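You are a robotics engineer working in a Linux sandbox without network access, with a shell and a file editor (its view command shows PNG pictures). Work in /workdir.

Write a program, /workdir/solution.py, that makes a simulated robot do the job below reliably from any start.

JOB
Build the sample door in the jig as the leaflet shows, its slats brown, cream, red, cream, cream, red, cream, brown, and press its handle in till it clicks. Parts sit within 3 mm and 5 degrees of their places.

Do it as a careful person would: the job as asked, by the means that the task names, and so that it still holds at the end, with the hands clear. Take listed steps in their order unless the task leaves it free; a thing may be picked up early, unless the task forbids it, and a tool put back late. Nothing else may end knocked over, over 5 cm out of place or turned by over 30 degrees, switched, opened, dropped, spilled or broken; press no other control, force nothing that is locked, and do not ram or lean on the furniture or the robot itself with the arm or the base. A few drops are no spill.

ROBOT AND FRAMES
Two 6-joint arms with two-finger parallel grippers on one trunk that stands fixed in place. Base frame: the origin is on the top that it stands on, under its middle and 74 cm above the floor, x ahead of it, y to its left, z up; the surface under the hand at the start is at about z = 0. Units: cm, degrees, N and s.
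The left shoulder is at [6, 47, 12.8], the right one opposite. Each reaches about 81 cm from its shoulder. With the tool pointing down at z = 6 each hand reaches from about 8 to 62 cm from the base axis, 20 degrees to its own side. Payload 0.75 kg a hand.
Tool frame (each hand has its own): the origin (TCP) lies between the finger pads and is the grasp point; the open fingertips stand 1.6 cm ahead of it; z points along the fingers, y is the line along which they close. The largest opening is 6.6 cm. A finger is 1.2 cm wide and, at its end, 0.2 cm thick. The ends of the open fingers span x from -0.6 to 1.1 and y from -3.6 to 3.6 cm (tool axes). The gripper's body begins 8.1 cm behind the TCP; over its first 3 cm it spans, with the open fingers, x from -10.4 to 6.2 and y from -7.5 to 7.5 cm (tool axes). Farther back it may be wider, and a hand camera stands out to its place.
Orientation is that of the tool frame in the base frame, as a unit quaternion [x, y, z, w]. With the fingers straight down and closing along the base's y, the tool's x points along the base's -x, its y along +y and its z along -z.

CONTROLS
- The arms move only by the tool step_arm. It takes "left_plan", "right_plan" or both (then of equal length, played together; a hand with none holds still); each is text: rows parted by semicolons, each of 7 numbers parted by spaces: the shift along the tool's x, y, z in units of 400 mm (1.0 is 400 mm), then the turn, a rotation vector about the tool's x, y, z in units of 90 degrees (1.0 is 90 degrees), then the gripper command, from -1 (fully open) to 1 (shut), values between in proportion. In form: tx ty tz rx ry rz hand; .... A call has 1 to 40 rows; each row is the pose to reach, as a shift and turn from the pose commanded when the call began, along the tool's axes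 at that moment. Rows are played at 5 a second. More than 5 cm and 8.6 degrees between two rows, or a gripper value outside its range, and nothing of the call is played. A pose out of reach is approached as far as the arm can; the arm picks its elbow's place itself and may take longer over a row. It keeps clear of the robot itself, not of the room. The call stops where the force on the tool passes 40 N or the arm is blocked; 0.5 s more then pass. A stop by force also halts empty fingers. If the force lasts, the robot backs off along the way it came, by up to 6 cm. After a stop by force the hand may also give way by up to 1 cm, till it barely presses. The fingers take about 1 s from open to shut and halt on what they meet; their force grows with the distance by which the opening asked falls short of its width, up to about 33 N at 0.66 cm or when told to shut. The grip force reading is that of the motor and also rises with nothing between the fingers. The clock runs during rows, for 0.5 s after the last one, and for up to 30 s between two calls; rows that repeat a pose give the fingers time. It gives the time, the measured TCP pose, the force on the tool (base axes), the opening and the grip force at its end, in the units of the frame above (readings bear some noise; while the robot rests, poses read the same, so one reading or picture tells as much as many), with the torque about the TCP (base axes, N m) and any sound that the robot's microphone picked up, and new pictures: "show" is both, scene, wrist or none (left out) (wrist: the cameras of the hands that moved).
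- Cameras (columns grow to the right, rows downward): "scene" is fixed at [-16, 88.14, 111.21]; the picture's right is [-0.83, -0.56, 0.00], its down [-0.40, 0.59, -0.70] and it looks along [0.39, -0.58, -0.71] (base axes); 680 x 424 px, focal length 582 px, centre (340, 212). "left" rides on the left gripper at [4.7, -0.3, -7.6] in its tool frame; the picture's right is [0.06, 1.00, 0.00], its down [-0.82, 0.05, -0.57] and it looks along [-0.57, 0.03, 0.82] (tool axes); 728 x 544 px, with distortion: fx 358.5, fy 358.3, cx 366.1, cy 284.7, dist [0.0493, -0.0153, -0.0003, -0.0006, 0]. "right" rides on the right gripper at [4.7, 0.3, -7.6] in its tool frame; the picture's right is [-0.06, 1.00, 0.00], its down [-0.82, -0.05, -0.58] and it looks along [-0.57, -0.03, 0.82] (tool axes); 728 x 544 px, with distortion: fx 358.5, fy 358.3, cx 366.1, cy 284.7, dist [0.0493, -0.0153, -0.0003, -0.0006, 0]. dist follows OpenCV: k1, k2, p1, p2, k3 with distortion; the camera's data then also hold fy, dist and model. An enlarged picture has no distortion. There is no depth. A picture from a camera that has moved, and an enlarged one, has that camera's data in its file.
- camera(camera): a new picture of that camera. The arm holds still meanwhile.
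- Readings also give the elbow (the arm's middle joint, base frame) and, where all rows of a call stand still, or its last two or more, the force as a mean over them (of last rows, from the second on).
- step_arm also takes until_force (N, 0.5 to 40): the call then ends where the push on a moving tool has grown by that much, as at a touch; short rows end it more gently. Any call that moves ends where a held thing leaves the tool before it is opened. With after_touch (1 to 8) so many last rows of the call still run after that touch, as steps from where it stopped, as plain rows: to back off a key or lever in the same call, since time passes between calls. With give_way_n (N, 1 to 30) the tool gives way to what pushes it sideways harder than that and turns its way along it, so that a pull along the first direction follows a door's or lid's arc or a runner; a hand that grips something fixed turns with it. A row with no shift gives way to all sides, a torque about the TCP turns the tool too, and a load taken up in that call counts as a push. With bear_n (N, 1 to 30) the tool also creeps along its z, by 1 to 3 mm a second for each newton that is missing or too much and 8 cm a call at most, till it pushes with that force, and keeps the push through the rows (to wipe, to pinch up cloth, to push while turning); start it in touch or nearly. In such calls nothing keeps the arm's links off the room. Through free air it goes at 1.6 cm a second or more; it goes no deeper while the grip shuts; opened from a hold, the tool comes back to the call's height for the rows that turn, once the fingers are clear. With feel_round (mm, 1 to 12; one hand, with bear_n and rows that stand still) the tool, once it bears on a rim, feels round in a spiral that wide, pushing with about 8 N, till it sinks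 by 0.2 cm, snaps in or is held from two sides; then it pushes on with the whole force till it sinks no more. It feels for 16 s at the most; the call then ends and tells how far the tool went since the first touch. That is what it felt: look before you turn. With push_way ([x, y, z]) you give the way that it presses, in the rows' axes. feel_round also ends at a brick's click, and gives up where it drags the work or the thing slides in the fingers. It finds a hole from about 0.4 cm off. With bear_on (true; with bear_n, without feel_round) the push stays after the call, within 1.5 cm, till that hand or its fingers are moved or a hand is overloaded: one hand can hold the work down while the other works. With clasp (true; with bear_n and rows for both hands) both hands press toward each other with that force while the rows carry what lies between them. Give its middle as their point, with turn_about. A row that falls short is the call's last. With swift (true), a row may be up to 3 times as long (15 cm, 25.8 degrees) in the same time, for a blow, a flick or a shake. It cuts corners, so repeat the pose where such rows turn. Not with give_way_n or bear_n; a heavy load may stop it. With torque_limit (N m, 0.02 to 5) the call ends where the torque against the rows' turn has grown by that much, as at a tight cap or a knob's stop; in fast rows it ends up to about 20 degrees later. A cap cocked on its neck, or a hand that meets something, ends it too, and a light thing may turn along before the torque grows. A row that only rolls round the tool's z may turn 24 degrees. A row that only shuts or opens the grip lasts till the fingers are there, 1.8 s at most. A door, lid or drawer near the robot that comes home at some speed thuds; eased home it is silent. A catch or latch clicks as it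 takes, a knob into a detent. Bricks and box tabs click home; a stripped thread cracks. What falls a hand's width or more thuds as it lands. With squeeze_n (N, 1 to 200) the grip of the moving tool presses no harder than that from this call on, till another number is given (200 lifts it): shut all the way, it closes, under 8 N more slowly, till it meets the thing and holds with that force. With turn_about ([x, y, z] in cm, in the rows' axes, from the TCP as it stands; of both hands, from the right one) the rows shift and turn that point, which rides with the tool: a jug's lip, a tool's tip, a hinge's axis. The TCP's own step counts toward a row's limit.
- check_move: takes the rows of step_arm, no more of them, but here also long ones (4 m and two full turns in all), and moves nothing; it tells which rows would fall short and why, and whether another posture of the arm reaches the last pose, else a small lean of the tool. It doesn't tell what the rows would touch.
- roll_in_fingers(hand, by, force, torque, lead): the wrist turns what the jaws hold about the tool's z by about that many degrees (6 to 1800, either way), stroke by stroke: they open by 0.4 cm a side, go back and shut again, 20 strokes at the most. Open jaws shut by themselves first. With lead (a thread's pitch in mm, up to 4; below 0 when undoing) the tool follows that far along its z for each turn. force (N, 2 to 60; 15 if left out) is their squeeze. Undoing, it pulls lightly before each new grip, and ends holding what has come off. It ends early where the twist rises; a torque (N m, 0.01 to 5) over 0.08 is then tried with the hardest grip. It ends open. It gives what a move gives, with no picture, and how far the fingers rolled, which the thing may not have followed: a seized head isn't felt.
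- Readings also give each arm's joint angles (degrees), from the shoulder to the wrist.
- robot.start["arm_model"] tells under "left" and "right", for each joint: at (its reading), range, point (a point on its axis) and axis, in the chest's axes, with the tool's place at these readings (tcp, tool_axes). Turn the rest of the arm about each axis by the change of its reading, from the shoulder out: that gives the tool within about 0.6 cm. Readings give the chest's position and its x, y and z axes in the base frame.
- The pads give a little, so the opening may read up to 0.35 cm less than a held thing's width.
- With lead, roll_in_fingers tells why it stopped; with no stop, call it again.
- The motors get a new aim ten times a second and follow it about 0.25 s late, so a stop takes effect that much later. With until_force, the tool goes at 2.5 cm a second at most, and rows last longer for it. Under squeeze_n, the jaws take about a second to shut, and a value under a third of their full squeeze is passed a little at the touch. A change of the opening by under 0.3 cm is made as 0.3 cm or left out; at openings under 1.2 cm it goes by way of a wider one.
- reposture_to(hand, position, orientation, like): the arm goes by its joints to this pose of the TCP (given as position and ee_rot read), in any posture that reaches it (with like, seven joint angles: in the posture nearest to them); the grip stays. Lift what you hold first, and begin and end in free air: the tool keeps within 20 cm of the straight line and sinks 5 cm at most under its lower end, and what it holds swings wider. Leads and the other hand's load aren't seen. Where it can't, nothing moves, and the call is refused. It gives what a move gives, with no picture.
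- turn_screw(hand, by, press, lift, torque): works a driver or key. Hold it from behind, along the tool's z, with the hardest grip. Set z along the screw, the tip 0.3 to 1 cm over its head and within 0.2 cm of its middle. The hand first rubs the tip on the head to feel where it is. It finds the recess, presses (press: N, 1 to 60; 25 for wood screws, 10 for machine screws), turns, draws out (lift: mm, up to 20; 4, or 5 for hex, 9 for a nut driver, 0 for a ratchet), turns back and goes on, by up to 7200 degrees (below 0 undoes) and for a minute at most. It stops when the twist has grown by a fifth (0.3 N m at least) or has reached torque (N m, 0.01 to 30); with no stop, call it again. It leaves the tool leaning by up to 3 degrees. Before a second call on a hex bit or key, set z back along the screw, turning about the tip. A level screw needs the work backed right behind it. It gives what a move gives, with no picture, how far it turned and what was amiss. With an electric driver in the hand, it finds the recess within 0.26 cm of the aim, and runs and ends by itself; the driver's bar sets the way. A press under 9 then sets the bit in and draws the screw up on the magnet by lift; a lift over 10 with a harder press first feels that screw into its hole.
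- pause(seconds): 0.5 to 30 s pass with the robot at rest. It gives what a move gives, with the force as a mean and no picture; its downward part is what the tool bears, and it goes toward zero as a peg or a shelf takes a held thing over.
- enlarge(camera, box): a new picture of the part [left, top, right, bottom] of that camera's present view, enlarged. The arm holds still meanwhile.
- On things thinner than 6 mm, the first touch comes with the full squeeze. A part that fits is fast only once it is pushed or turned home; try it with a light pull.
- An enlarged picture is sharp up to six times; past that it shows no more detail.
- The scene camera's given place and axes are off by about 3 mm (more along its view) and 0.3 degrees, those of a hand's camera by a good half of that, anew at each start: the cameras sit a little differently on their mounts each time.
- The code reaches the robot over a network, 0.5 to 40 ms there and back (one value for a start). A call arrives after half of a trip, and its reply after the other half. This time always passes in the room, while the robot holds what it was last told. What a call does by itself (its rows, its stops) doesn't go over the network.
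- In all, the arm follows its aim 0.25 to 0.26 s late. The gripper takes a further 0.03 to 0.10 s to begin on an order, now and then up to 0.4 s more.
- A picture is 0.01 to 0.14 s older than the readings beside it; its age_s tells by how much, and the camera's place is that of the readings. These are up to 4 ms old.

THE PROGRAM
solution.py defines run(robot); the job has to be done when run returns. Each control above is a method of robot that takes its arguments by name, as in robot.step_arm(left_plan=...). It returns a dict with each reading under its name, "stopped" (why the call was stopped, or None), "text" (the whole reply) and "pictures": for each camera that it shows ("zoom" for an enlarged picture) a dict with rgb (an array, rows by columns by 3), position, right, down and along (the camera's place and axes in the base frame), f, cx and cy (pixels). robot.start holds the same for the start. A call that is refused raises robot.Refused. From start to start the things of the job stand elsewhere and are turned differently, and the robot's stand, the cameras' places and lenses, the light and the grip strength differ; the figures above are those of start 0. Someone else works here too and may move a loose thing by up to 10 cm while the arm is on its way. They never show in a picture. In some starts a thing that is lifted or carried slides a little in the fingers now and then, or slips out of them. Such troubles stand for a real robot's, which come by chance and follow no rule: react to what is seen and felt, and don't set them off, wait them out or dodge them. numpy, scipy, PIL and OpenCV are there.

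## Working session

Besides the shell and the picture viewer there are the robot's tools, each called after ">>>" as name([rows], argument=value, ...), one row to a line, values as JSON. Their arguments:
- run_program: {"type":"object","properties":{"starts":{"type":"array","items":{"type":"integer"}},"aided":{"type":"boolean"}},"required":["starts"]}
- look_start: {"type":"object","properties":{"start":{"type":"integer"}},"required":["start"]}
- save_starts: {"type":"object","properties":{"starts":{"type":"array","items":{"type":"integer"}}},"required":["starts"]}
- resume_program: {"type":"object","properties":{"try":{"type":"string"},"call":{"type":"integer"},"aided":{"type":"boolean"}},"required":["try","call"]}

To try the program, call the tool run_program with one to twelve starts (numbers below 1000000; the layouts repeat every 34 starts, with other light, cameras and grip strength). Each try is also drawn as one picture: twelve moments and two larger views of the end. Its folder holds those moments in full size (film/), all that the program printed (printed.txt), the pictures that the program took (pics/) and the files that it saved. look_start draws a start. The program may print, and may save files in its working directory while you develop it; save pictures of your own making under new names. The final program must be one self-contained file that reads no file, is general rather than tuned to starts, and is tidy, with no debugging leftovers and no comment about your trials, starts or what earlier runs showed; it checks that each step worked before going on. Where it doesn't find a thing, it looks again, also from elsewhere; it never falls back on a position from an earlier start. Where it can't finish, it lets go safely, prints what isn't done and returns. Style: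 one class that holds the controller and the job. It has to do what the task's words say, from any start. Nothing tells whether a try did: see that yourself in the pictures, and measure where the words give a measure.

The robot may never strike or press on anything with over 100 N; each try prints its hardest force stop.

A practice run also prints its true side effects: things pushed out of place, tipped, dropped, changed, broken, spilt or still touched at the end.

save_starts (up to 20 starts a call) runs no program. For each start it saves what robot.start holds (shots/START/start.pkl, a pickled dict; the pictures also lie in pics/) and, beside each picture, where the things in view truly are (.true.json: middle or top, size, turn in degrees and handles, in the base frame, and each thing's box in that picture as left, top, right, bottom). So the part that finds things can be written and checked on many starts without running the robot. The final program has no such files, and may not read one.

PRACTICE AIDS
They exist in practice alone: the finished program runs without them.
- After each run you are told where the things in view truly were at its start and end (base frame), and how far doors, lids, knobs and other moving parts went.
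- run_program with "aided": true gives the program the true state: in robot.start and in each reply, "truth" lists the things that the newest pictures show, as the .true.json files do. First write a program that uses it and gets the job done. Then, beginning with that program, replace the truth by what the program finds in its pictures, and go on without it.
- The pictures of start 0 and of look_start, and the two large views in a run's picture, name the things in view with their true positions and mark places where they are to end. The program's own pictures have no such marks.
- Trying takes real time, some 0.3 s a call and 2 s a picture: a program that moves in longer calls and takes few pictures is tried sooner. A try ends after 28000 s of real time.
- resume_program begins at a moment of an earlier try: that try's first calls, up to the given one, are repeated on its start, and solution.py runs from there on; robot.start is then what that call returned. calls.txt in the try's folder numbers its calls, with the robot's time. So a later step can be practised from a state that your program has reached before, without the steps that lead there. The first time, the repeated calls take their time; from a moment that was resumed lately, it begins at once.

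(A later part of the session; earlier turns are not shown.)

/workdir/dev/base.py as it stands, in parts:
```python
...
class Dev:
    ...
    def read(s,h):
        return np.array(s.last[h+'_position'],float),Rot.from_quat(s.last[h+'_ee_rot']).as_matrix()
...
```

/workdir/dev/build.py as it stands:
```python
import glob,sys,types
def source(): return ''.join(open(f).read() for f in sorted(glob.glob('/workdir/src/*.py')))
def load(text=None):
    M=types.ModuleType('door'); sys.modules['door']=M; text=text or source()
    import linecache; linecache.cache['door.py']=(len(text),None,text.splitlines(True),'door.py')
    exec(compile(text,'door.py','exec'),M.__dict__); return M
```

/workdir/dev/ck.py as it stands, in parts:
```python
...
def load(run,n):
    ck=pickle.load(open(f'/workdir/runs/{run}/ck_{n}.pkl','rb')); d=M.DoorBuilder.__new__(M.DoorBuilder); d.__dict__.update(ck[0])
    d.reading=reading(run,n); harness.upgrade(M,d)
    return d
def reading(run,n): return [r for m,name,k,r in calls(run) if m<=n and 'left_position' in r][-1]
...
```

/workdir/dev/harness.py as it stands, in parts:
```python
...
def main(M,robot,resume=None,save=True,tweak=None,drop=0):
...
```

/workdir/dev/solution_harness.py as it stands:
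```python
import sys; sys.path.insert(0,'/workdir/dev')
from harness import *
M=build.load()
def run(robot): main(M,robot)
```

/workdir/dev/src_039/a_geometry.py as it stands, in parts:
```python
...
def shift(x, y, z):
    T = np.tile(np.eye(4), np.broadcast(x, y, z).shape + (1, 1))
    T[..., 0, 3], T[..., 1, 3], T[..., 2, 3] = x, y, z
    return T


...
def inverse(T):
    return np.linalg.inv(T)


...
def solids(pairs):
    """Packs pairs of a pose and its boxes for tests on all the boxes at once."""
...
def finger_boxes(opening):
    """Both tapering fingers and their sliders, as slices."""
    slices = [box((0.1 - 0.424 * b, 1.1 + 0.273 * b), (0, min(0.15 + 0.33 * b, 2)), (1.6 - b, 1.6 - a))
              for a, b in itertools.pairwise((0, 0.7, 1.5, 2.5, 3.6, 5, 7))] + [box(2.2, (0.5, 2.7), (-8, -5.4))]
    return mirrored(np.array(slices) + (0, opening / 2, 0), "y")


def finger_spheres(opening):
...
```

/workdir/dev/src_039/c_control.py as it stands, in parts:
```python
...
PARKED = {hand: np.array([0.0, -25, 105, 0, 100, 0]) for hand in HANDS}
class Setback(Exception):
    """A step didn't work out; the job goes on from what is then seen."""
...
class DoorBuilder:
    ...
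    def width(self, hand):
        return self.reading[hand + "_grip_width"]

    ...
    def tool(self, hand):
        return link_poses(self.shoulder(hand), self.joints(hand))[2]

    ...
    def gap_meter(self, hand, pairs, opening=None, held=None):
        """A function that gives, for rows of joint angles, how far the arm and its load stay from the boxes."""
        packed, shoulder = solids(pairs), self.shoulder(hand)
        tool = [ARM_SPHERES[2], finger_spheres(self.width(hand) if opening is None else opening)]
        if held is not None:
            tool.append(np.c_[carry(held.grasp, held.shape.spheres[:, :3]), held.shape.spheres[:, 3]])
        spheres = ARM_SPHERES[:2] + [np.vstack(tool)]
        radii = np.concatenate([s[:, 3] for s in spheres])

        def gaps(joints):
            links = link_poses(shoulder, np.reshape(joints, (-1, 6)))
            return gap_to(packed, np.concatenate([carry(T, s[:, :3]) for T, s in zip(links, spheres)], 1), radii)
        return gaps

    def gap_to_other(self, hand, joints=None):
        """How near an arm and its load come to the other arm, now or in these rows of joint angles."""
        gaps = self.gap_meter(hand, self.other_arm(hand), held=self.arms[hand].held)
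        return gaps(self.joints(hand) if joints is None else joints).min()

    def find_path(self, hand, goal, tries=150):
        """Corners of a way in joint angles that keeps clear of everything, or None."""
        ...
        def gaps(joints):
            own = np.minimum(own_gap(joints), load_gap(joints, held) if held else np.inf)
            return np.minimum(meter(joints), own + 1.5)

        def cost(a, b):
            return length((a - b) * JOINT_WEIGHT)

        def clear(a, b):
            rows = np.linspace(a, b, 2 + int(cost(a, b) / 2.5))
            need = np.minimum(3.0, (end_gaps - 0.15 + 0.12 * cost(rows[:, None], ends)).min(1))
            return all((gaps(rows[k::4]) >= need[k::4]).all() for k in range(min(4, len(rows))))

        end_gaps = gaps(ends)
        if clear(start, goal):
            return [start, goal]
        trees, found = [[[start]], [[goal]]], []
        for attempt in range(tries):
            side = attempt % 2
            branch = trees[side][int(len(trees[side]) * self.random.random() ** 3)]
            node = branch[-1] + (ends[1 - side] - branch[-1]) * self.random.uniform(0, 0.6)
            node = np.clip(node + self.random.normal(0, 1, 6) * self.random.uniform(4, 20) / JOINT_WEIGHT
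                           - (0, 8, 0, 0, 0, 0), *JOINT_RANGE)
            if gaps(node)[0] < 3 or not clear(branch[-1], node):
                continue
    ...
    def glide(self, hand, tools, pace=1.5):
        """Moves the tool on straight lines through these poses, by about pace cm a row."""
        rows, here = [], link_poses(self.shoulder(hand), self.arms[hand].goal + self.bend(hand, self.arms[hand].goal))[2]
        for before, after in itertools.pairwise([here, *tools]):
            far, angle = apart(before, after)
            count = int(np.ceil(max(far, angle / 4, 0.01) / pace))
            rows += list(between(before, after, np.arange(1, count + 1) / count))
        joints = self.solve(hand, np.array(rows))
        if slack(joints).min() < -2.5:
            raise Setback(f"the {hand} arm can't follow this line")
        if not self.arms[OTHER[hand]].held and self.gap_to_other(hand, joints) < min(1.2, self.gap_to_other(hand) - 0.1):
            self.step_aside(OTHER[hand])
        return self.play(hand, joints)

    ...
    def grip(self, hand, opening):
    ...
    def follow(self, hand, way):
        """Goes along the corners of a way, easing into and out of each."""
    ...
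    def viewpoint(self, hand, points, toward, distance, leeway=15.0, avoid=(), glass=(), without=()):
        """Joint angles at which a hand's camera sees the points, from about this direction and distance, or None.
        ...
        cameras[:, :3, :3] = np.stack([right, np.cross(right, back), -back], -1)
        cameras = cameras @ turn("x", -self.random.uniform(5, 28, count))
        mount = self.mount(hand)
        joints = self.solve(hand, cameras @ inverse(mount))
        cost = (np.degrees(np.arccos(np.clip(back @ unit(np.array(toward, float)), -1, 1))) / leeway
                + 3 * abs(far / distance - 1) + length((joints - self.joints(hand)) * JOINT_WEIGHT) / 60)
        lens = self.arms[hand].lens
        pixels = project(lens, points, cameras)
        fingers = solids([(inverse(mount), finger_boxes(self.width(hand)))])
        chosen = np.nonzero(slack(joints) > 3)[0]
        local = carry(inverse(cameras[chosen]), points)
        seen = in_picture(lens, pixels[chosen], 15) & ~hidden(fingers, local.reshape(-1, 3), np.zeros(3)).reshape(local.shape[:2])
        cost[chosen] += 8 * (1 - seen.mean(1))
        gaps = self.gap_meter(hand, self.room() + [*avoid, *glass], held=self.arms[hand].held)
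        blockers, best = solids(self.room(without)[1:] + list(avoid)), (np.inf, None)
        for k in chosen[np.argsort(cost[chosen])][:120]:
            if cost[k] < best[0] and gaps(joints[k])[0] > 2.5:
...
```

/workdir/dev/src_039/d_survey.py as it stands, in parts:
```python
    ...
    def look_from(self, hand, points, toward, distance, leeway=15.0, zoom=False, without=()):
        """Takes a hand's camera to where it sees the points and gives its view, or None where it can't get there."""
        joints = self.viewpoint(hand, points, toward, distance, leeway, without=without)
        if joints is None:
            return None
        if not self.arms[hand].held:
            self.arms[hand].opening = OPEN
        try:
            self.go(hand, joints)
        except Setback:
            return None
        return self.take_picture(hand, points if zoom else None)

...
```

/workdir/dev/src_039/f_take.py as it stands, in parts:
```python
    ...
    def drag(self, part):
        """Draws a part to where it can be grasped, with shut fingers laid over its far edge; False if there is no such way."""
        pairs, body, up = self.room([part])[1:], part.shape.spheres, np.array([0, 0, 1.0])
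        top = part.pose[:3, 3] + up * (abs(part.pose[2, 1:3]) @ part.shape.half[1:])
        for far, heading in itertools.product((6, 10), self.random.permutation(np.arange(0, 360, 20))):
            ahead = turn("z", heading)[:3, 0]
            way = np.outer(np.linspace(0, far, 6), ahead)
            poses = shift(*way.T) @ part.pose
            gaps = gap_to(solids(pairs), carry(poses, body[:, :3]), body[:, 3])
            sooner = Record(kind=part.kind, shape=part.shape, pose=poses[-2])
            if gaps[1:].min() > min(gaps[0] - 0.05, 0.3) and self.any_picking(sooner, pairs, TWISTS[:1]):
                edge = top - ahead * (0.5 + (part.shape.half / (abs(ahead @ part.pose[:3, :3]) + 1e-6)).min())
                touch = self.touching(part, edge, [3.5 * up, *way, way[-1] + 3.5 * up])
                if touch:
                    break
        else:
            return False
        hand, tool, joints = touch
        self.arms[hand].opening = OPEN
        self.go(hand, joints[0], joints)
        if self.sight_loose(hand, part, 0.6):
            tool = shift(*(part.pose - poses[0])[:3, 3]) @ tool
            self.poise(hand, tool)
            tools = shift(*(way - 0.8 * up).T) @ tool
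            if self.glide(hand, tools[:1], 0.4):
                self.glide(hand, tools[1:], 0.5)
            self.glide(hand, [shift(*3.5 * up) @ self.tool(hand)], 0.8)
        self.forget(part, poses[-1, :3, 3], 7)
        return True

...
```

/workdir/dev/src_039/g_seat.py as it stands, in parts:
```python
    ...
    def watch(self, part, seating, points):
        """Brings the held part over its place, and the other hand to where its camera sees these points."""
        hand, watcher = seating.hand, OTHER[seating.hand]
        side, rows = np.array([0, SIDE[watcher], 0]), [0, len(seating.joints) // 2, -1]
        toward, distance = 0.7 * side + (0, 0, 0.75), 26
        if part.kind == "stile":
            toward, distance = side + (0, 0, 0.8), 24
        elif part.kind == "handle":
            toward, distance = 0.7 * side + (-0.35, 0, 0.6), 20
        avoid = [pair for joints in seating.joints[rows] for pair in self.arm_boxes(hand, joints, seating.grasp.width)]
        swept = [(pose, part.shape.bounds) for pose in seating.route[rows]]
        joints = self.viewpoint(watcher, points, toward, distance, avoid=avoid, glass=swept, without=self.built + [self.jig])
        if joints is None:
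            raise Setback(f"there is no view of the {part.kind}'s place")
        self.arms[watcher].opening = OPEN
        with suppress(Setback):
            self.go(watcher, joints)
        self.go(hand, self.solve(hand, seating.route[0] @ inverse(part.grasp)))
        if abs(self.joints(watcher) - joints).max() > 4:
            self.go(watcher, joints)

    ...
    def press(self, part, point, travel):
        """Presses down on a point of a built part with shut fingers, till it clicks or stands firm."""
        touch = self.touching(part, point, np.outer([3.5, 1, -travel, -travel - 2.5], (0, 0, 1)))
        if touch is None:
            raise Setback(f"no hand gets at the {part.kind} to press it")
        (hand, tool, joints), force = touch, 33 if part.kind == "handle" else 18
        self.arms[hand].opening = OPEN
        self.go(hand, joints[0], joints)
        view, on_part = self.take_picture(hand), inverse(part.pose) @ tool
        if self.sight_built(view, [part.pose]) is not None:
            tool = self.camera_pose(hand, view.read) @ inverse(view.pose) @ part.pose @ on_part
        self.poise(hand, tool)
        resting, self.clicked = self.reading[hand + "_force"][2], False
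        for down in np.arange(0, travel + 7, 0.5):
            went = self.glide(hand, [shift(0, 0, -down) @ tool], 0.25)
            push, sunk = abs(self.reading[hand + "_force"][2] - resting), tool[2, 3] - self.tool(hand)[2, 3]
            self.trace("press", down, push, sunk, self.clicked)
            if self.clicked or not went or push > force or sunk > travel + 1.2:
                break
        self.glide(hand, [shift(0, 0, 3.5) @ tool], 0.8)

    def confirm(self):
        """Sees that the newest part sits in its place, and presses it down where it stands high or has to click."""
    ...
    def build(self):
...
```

```bash
cd /workdir; grep -n "step_aside" src/*.py; python dev/edit.py <<'E'
@@ width
    def span(self, hand):
        """The opening that the fingers have or are about to get, whichever is wider."""
        return max(self.width(hand), self.arms[hand].opening)
@@ step_aside
    def step_aside(self, hand):
        """Takes an arm back to its own side; False if there is no free way."""
        way = self.find_path(hand, PARKED[hand], 400)
        if way is not None:
            self.follow(hand, way)
        return way is not None
@@ go
    def go(self, hand, goal, then=()):
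        """Moves an arm to these joint angles; the other makes way for that, and for the rows that then follow."""
        other = OTHER[hand]
        crowded = self.gap_to_other(hand, np.vstack([goal, *then])) < (0.3 if self.arms[other].held else 2)
        way = None if crowded else self.find_path(hand, goal)
        if way is None and not self.arms[other].held and not self.step_aside(other) and self.step_aside(hand):
            self.step_aside(other)
        if way is None and self.gap_to_other(hand, goal) > 0.3:
            way = self.find_path(hand, goal, 500)
        if way is None:
            raise Setback(f"no free way for the {hand} arm")
        self.follow(hand, way)
@@ poise
    def lift_off(self, hand, tool):
        """Raises shut fingertips from where they bore on a part; they part on the way, so that nothing clings to them."""
        self.glide(hand, [shift(0, 0, 1.2 + min(self.tool(hand)[2, 3] - tool[2, 3], 0)) @ tool], 0.8)
        self.grip(hand, 1.2)
        self.glide(hand, [shift(0, 0, 3.5) @ tool], 0.8)
E
python - <<'E'
import re
def sub(f,a,b):
    s=open(f).read(); assert s.count(a)==1,(f,a,s.count(a)); open(f,'w').write(s.replace(a,b))
c='/workdir/src/c_control.py'
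sub(c,"finger_spheres(self.width(hand) if opening is None else opening)","finger_spheres(self.span(hand) if opening is None else opening)")
sub(c,"fingers = solids([(inverse(mount), finger_boxes(self.width(hand)))])","fingers = solids([(inverse(mount), finger_boxes(self.span(hand)))])")
sub(c,"""        if not self.arms[OTHER[hand]].held and self.gap_to_other(hand, joints) < min(1.2, self.gap_to_other(hand) - 0.1):
            self.step_aside(OTHER[hand])
""","""        crowded = self.gap_to_other(hand, joints) < min(1.2, self.gap_to_other(hand) - 0.1)
        if crowded and not self.arms[OTHER[hand]].held and not self.step_aside(OTHER[hand]):
            raise Setback(f"the {OTHER[hand]} arm can't get out of the way")
""")
sub(c,"""        end_gaps = gaps(ends)
        if clear""","""        end_gaps = gaps(ends)
        if end_gaps[1] < -0.5:
            return None
        if clear""")
d='/workdir/src/d_survey.py'
sub(d,"""        joints = self.viewpoint(hand, points, toward, distance, leeway, without=without)
        if joints is None:
            return None
        if not self.arms[hand].held:
            self.arms[hand].opening = OPEN
""","""        if not self.arms[hand].held:
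            self.arms[hand].opening = OPEN
        joints = self.viewpoint(hand, points, toward, distance, leeway, without=without)
        if joints is None:
            return None
""")
g='/workdir/src/g_seat.py'
sub(g,"""        joints = self.viewpoint(watcher, points, toward, distance, avoid=avoid, glass=swept, without=self.built + [self.jig])
        if joints is None:
            raise Setback(f"there is no view of the {part.kind}'s place")
        self.arms[watcher].opening = OPEN
""","""        self.arms[watcher].opening = OPEN
        joints = self.viewpoint(watcher, points, toward, distance, avoid=avoid, glass=swept, without=self.built + [self.jig])
        if joints is None:
            raise Setback(f"there is no view of the {part.kind}'s place")
""")
sub(g,"""                break
        self.glide(hand, [shift(0, 0, 3.5) @ tool], 0.8)
""","""                break
        self.clicked |= clicked
        self.lift_off(hand, tool)
""")
sub(g,"""        resting, self.clicked = self.reading[hand + "_force"][2], False
""","""        resting, clicked, self.clicked = self.reading[hand + "_force"][2], self.clicked, False
""")
sub(g,"""33 if part.kind == "handle" else 18""","""33 if part.kind == "handle" and not self.clicked else 18""")
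f='/workdir/src/f_take.py'
sub(f,"""            self.glide(hand, [shift(*3.5 * up) @ self.tool(hand)], 0.8)
""","""            self.lift_off(hand, self.tool(hand))
""")
E
cat > solution.py <<'E'
import sys; sys.path.insert(0,'/workdir/dev')
from harness import *
M=build.load()
def run(robot): main(M,robot,resume=('039_start97',715))
E
```

```text
src/c_control.py:279:            self.step_aside(OTHER[hand])
src/c_control.py:282:    def step_aside(self, hand):
src/c_control.py:353:                self.step_aside(other)
```

>>> resume_program(try="039_start97", call=715)

```text
start 97: the program ran to its end; ended at 1116 s after 29 calls; force stops 0; side effects: none; picture: runs/041_start97/film.png
truly, at the start (base frame, cm): grooved oak stile middle [43.9, -32.8, 1.0], turned -110.0 degrees; grooved oak stile middle [49.3, -46.7, 1.0], turned -96.0 degrees; plain oak rail middle [16.9, -16.9, 1.5], turned -127.0 degrees; walnut slat middle [46.3, 11.7, 0.8], turned -19.0 degrees; maple slat middle [32.6, 35.4, 0.8], turned 77.0 degrees; cherry slat middle [47.6, 31.9, 0.8], turned -106.0 degrees; maple slat middle [25.7, 7.0, 0.8], turned -70.0 degrees; plain oak rail middle [27.9, -44.1, 1.5], turned 83.0 degrees; maple slat middle [58.5, -1.8, 0.8], turned 32.0 degrees; cherry slat middle [11.9, 4.9, 0.8], turned 79.0 degrees; maple slat middle [31.7, 3.1, 0.8], turned 89.0 degrees; walnut slat middle [42.2, 26.0, 0.8], turned -90.0 degrees; slotted oak rail middle [56.9, -11.3, 1.5], turned -176.0 degrees; brass carrying handle middle [51.1, -19.6, 0.7], turned 79.0 degrees; leaflet middle [67.3, 28.7, 13.3], turned -91.0 degrees
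truly, at the end (base frame, cm): grooved oak stile middle [41.0, -14.0, 12.8], turned -90.0 degrees; grooved oak stile middle [41.0, 4.2, 12.8], turned 90.0 degrees; plain oak rail middle [41.0, -4.9, 13.9], turned -90.0 degrees; walnut slat middle [41.0, -4.9, 20.9], turned -90.0 degrees; maple slat middle [41.0, -4.9, 8.4], turned -90.0 degrees; cherry slat middle [41.0, -4.9, 17.7], turned -90.0 degrees; maple slat middle [41.0, -4.9, 11.6], turned -90.0 degrees; plain oak rail middle [41.0, -5.0, 4.5], turned -90.0 degrees; maple slat middle [41.0, -4.9, 16.2], turned -90.0 degrees; cherry slat middle [41.0, -4.9, 10.0], turned -90.0 degrees; maple slat middle [41.0, -4.9, 19.3], turned -90.0 degrees; walnut slat middle [41.0, -5.0, 6.8], turned -90.0 degrees; slotted oak rail middle [41.0, -4.8, 23.2], turned -90.0 degrees; brass carrying handle middle [41.0, -4.8, 25.9], turned 89.0 degrees
The door is built and its handle has clicked in.
The tops of the stiles are within 1.3 mm of their places.
```

```bash
cd /workdir; grep -v "^  fit" runs/041_start97/dev.txt | cut -c1-200; cat > solution.py <<'E'
import sys; sys.path.insert(0,'/workdir/dev')
from harness import *
M=build.load(); M.STOP=11
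def run(robot): main(M,robot,resume=('039_start96',531))
E
```

```text
STEP 14 None call 715 t 0
confirm [] call 715 t 0 real 0
  heights [0.05 0.06]
press ['handle'] call 716 t 0 real 1
  heights [0.14 0.01]
  grip r 0.0 -> 0.0 F 21.8 n=1
  settle r 0.08 n=2 0.08 0.15
  trace press 0.0 1.6 -0.21 False
  trace press 0.5 5.2 -0.18 False
  trace press 1.0 5.8 -0.13 False
  trace press 1.5 7.7 -0.13 False
  trace press 2.0 9.2 -0.11 False
  trace press 2.5 11.1 -0.08 False
  trace press 3.0 13.9 -0.06 False
  trace press 3.5 17.7 0.02 False
  note ['heard: snap']
  trace press 4.0 20.7 0.1 True
  grip r 1.2 -> 1.2 F 0.1 n=1
  heights [-0.07  0.02]
PRINT The door is built and its handle has clicked in.
square [] call 737 t 1099.5 real 42
step_aside ['left'] call 739 t 1103.5 real 45
  trace leans [ 0.09 -0.09 -0.01 -0.11]
PRINT The tops of the stiles are within 1.3 mm of their places.
finish [] call 742 t 1111.6 real 50
end 1116.5 53
```

>>> resume_program(try="039_start96", call=531)

```text
start 96: the program ran to its end; ended at 871 s after 37 calls; force stops 0; side effects: none; picture: runs/042_start96/film.png
truly, at the start (base frame, cm): grooved oak stile middle [47.8, -21.8, 1.0], turned -97.0 degrees; grooved oak stile middle [45.4, -39.6, 1.0], turned -86.0 degrees; plain oak rail middle [23.8, 4.8, 1.5], turned 179.0 degrees; walnut slat middle [27.1, 12.0, 0.8], turned 18.0 degrees; maple slat middle [8.3, 24.7, 0.8], turned -124.0 degrees; cherry slat middle [51.9, 32.5, 0.8], turned -70.0 degrees; maple slat middle [38.1, 29.7, 0.8], turned -96.0 degrees; plain oak rail middle [20.6, -32.9, 1.5], turned -44.0 degrees; maple slat middle [51.9, 13.1, 0.8], turned 78.0 degrees; cherry slat middle [24.1, 19.0, 0.8], turned 172.0 degrees; maple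 slat middle [29.7, 32.2, 0.8], turned -108.0 degrees; walnut slat middle [45.1, 32.3, 0.8], turned -97.0 degrees; slotted oak rail middle [45.9, -48.7, 1.5], turned -174.0 degrees; brass carrying handle middle [28.2, -2.5, 0.7], turned -38.0 degrees
truly, at the end (base frame, cm): grooved oak stile middle [41.0, 9.1, 12.8], turned 90.0 degrees; grooved oak stile middle [41.0, -9.1, 12.8], turned -90.0 degrees; plain oak rail middle [41.0, 0.0, 13.9], turned -90.0 degrees; walnut slat middle [27.1, 12.0, 0.8], turned 18.0 degrees; maple slat middle [41.0, 0.0, 16.2], turned -90.0 degrees; cherry slat middle [41.0, 0.0, 17.8], turned 90.0 degrees; maple slat middle [41.0, 0.0, 8.4], turned -90.0 degrees; plain oak rail middle [41.0, 0.0, 4.5], turned 90.0 degrees; maple slat middle [41.0, 0.0, 19.4], turned -90.0 degrees; cherry slat middle [41.0, 0.0, 10.0], turned -90.0 degrees; maple slat middle [41.0, 0.0, 11.6], turned -90.0 degrees; walnut slat middle [41.0, 0.0, 6.8], turned 90.0 degrees; slotted oak rail middle [45.9, -48.7, 1.5], turned -174.0 degrees; brass carrying handle middle [28.2, -2.5, 0.7], turned -38.0 degrees
Part 11: the left arm was stopped on its way.
```

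```bash
cd /workdir; grep -v "^  fit" runs/042_start96/dev.txt | cut -c1-400
```

```text
STEP 10 left call 531 t 0
hand_over ['left'] call 532 t 0 real 1
step_aside ['right'] call 532 t 0 real 1
step_aside ['left'] call 532 t 0 real 1
step_aside ['right'] call 533 t 809.8 real 5
  STOP left call 535 [-36.  -4. 103. -27.  62.  13.] [34. 17. 22.] stopped in row 12 (left hand): the held thing left the tool; the commanded pose is now the measured one ['stopped in row 12 (left hand): the held thing left the tool; the commanded pose is now the measured one']
PRINT Part 11: the left arm was stopped on its way.
  grip l 0.0 -> 0.0 F 23.1 n=1
STEP 10 None call 536 t 818.8
examine [] call 539 t 823.0 real 14
  trace locate slat 1.26 0 158.0 0.89 0.81 [0.96 0.97 0.97] [26.86 20.45  0.65] [ 0.01  1.   -0.05]
  trace locate slat 1.24 0 147.0 0.86 0.78 [0.96 0.97 0.97] [26.86 20.46  0.64] [-0.01  1.    0.02]
  trace locate slat 1.23 0 147.0 0.86 0.78 [0.96 0.97 0.97] [26.86 20.47  0.63] [-0.01  1.    0.02]
  trace locate slat 1.22 0 147.0 0.86 0.79 [0.96 0.97 0.97] [26.86 20.47  0.65] [-0.01  1.    0.01]
  trace locate slat 1.22 0 147.0 0.86 0.81 [0.96 0.97 0.97] [26.87 20.49  0.63] [ 0.01  1.   -0.01]
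  trace locate slat 1.2 0 147.0 0.86 0.8 [0.96 0.97 0.97] [26.86 20.46  0.64] [ 0.01  1.   -0.02]
pick ['slat'] call 543 t 832.1 real 19
  settle l 0.04 n=0 0.04 0.10
  settle l 0.06 n=0 0.06 0.15
  grip l 0.0 -> 1.48 F 29.6 n=2
STEP 10 left call 551 t 845.7
watch ['slat'] call 552 t 845.7 real 28
  settle l 0.11 n=1 0.11 0.39
  trace thread 0 [ 8.   -0.08 -1.66 -7.99 -0.06 -1.83] [-0.46 -0.59 -0.06]
  grip l 2.2 -> 2.18 F 0.0 n=1
STEP 11 None call 567 t 871.4
confirm [] call 567 t 871.4 real 59
  heights [-0.23 -0.2 ]
STEP 11 None call 568 t 871.4
Traceback (most recent call last):
  File "/workdir/dev/harness.py", line 141, in main
    d.build()
    ~~~~~~~^^
  File "door.py", line 2215, in build
    self.advance()
    ~~~~~~~~~~~~^^
  File "/workdir/dev/harness.py", line 70, in advance
    if s.confirmed>=getattr(M,'STOP',99): raise RuntimeError('enough')
                                          ^^^^^^^^^^^^^^^^^^^^^^^^^^^^
RuntimeError: enough

end 871.4 59
```

```bash
cd /workdir; head -c 700 shots/0/pics/000_scene.true.json; ls runs/0*/pics/*.true.json 2>/dev/null | head -3; cp dev/solution_harness.py solution.py; cp -r src dev/src_043; pip list 2>/dev/null | grep -i "flake\|lint\|ruff"; df -h /workdir | tail -1
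```

```text
{"time_s": 0.0, "things": [{"name": "grooved oak stile", "centre": [41.5, -35.9, 1.0], "size": [3.2, 1.9, 24.0], "yaw": -83.0, "tilt": 90, "foot_top_z": [0.0, 1.9], "box": [374, 136, 454, 169]}, {"name": "grooved oak stile", "centre": [35.7, -47.2, 1.0], "size": [3.2, 1.9, 24.0], "yaw": -95.0, "tilt": 90, "foot_top_z": [0.0, 1.9], "box": [420, 128, 486, 160]}, {"name": "plain oak rail", "centre": [42.1, -25.4, 1.5], "size": [16.5, 1.9, 3.0], "yaw": 175.0, "tilt": 0, "foot_top_z": [0.0, 3.0], "box": [380, 156, 419, 186]}, {"name": "walnut slat", "centre": [49.4, 27.2, 0.8], "size": [16.5, 1.3, 1.6], "yaw": -76.0, "tilt": 0, "foot_top_z": [0.0, 1.6], "box": [239, 253, 272, 309]}, {"name": "map/dev/vda        252G   15G   68G  18% /
```

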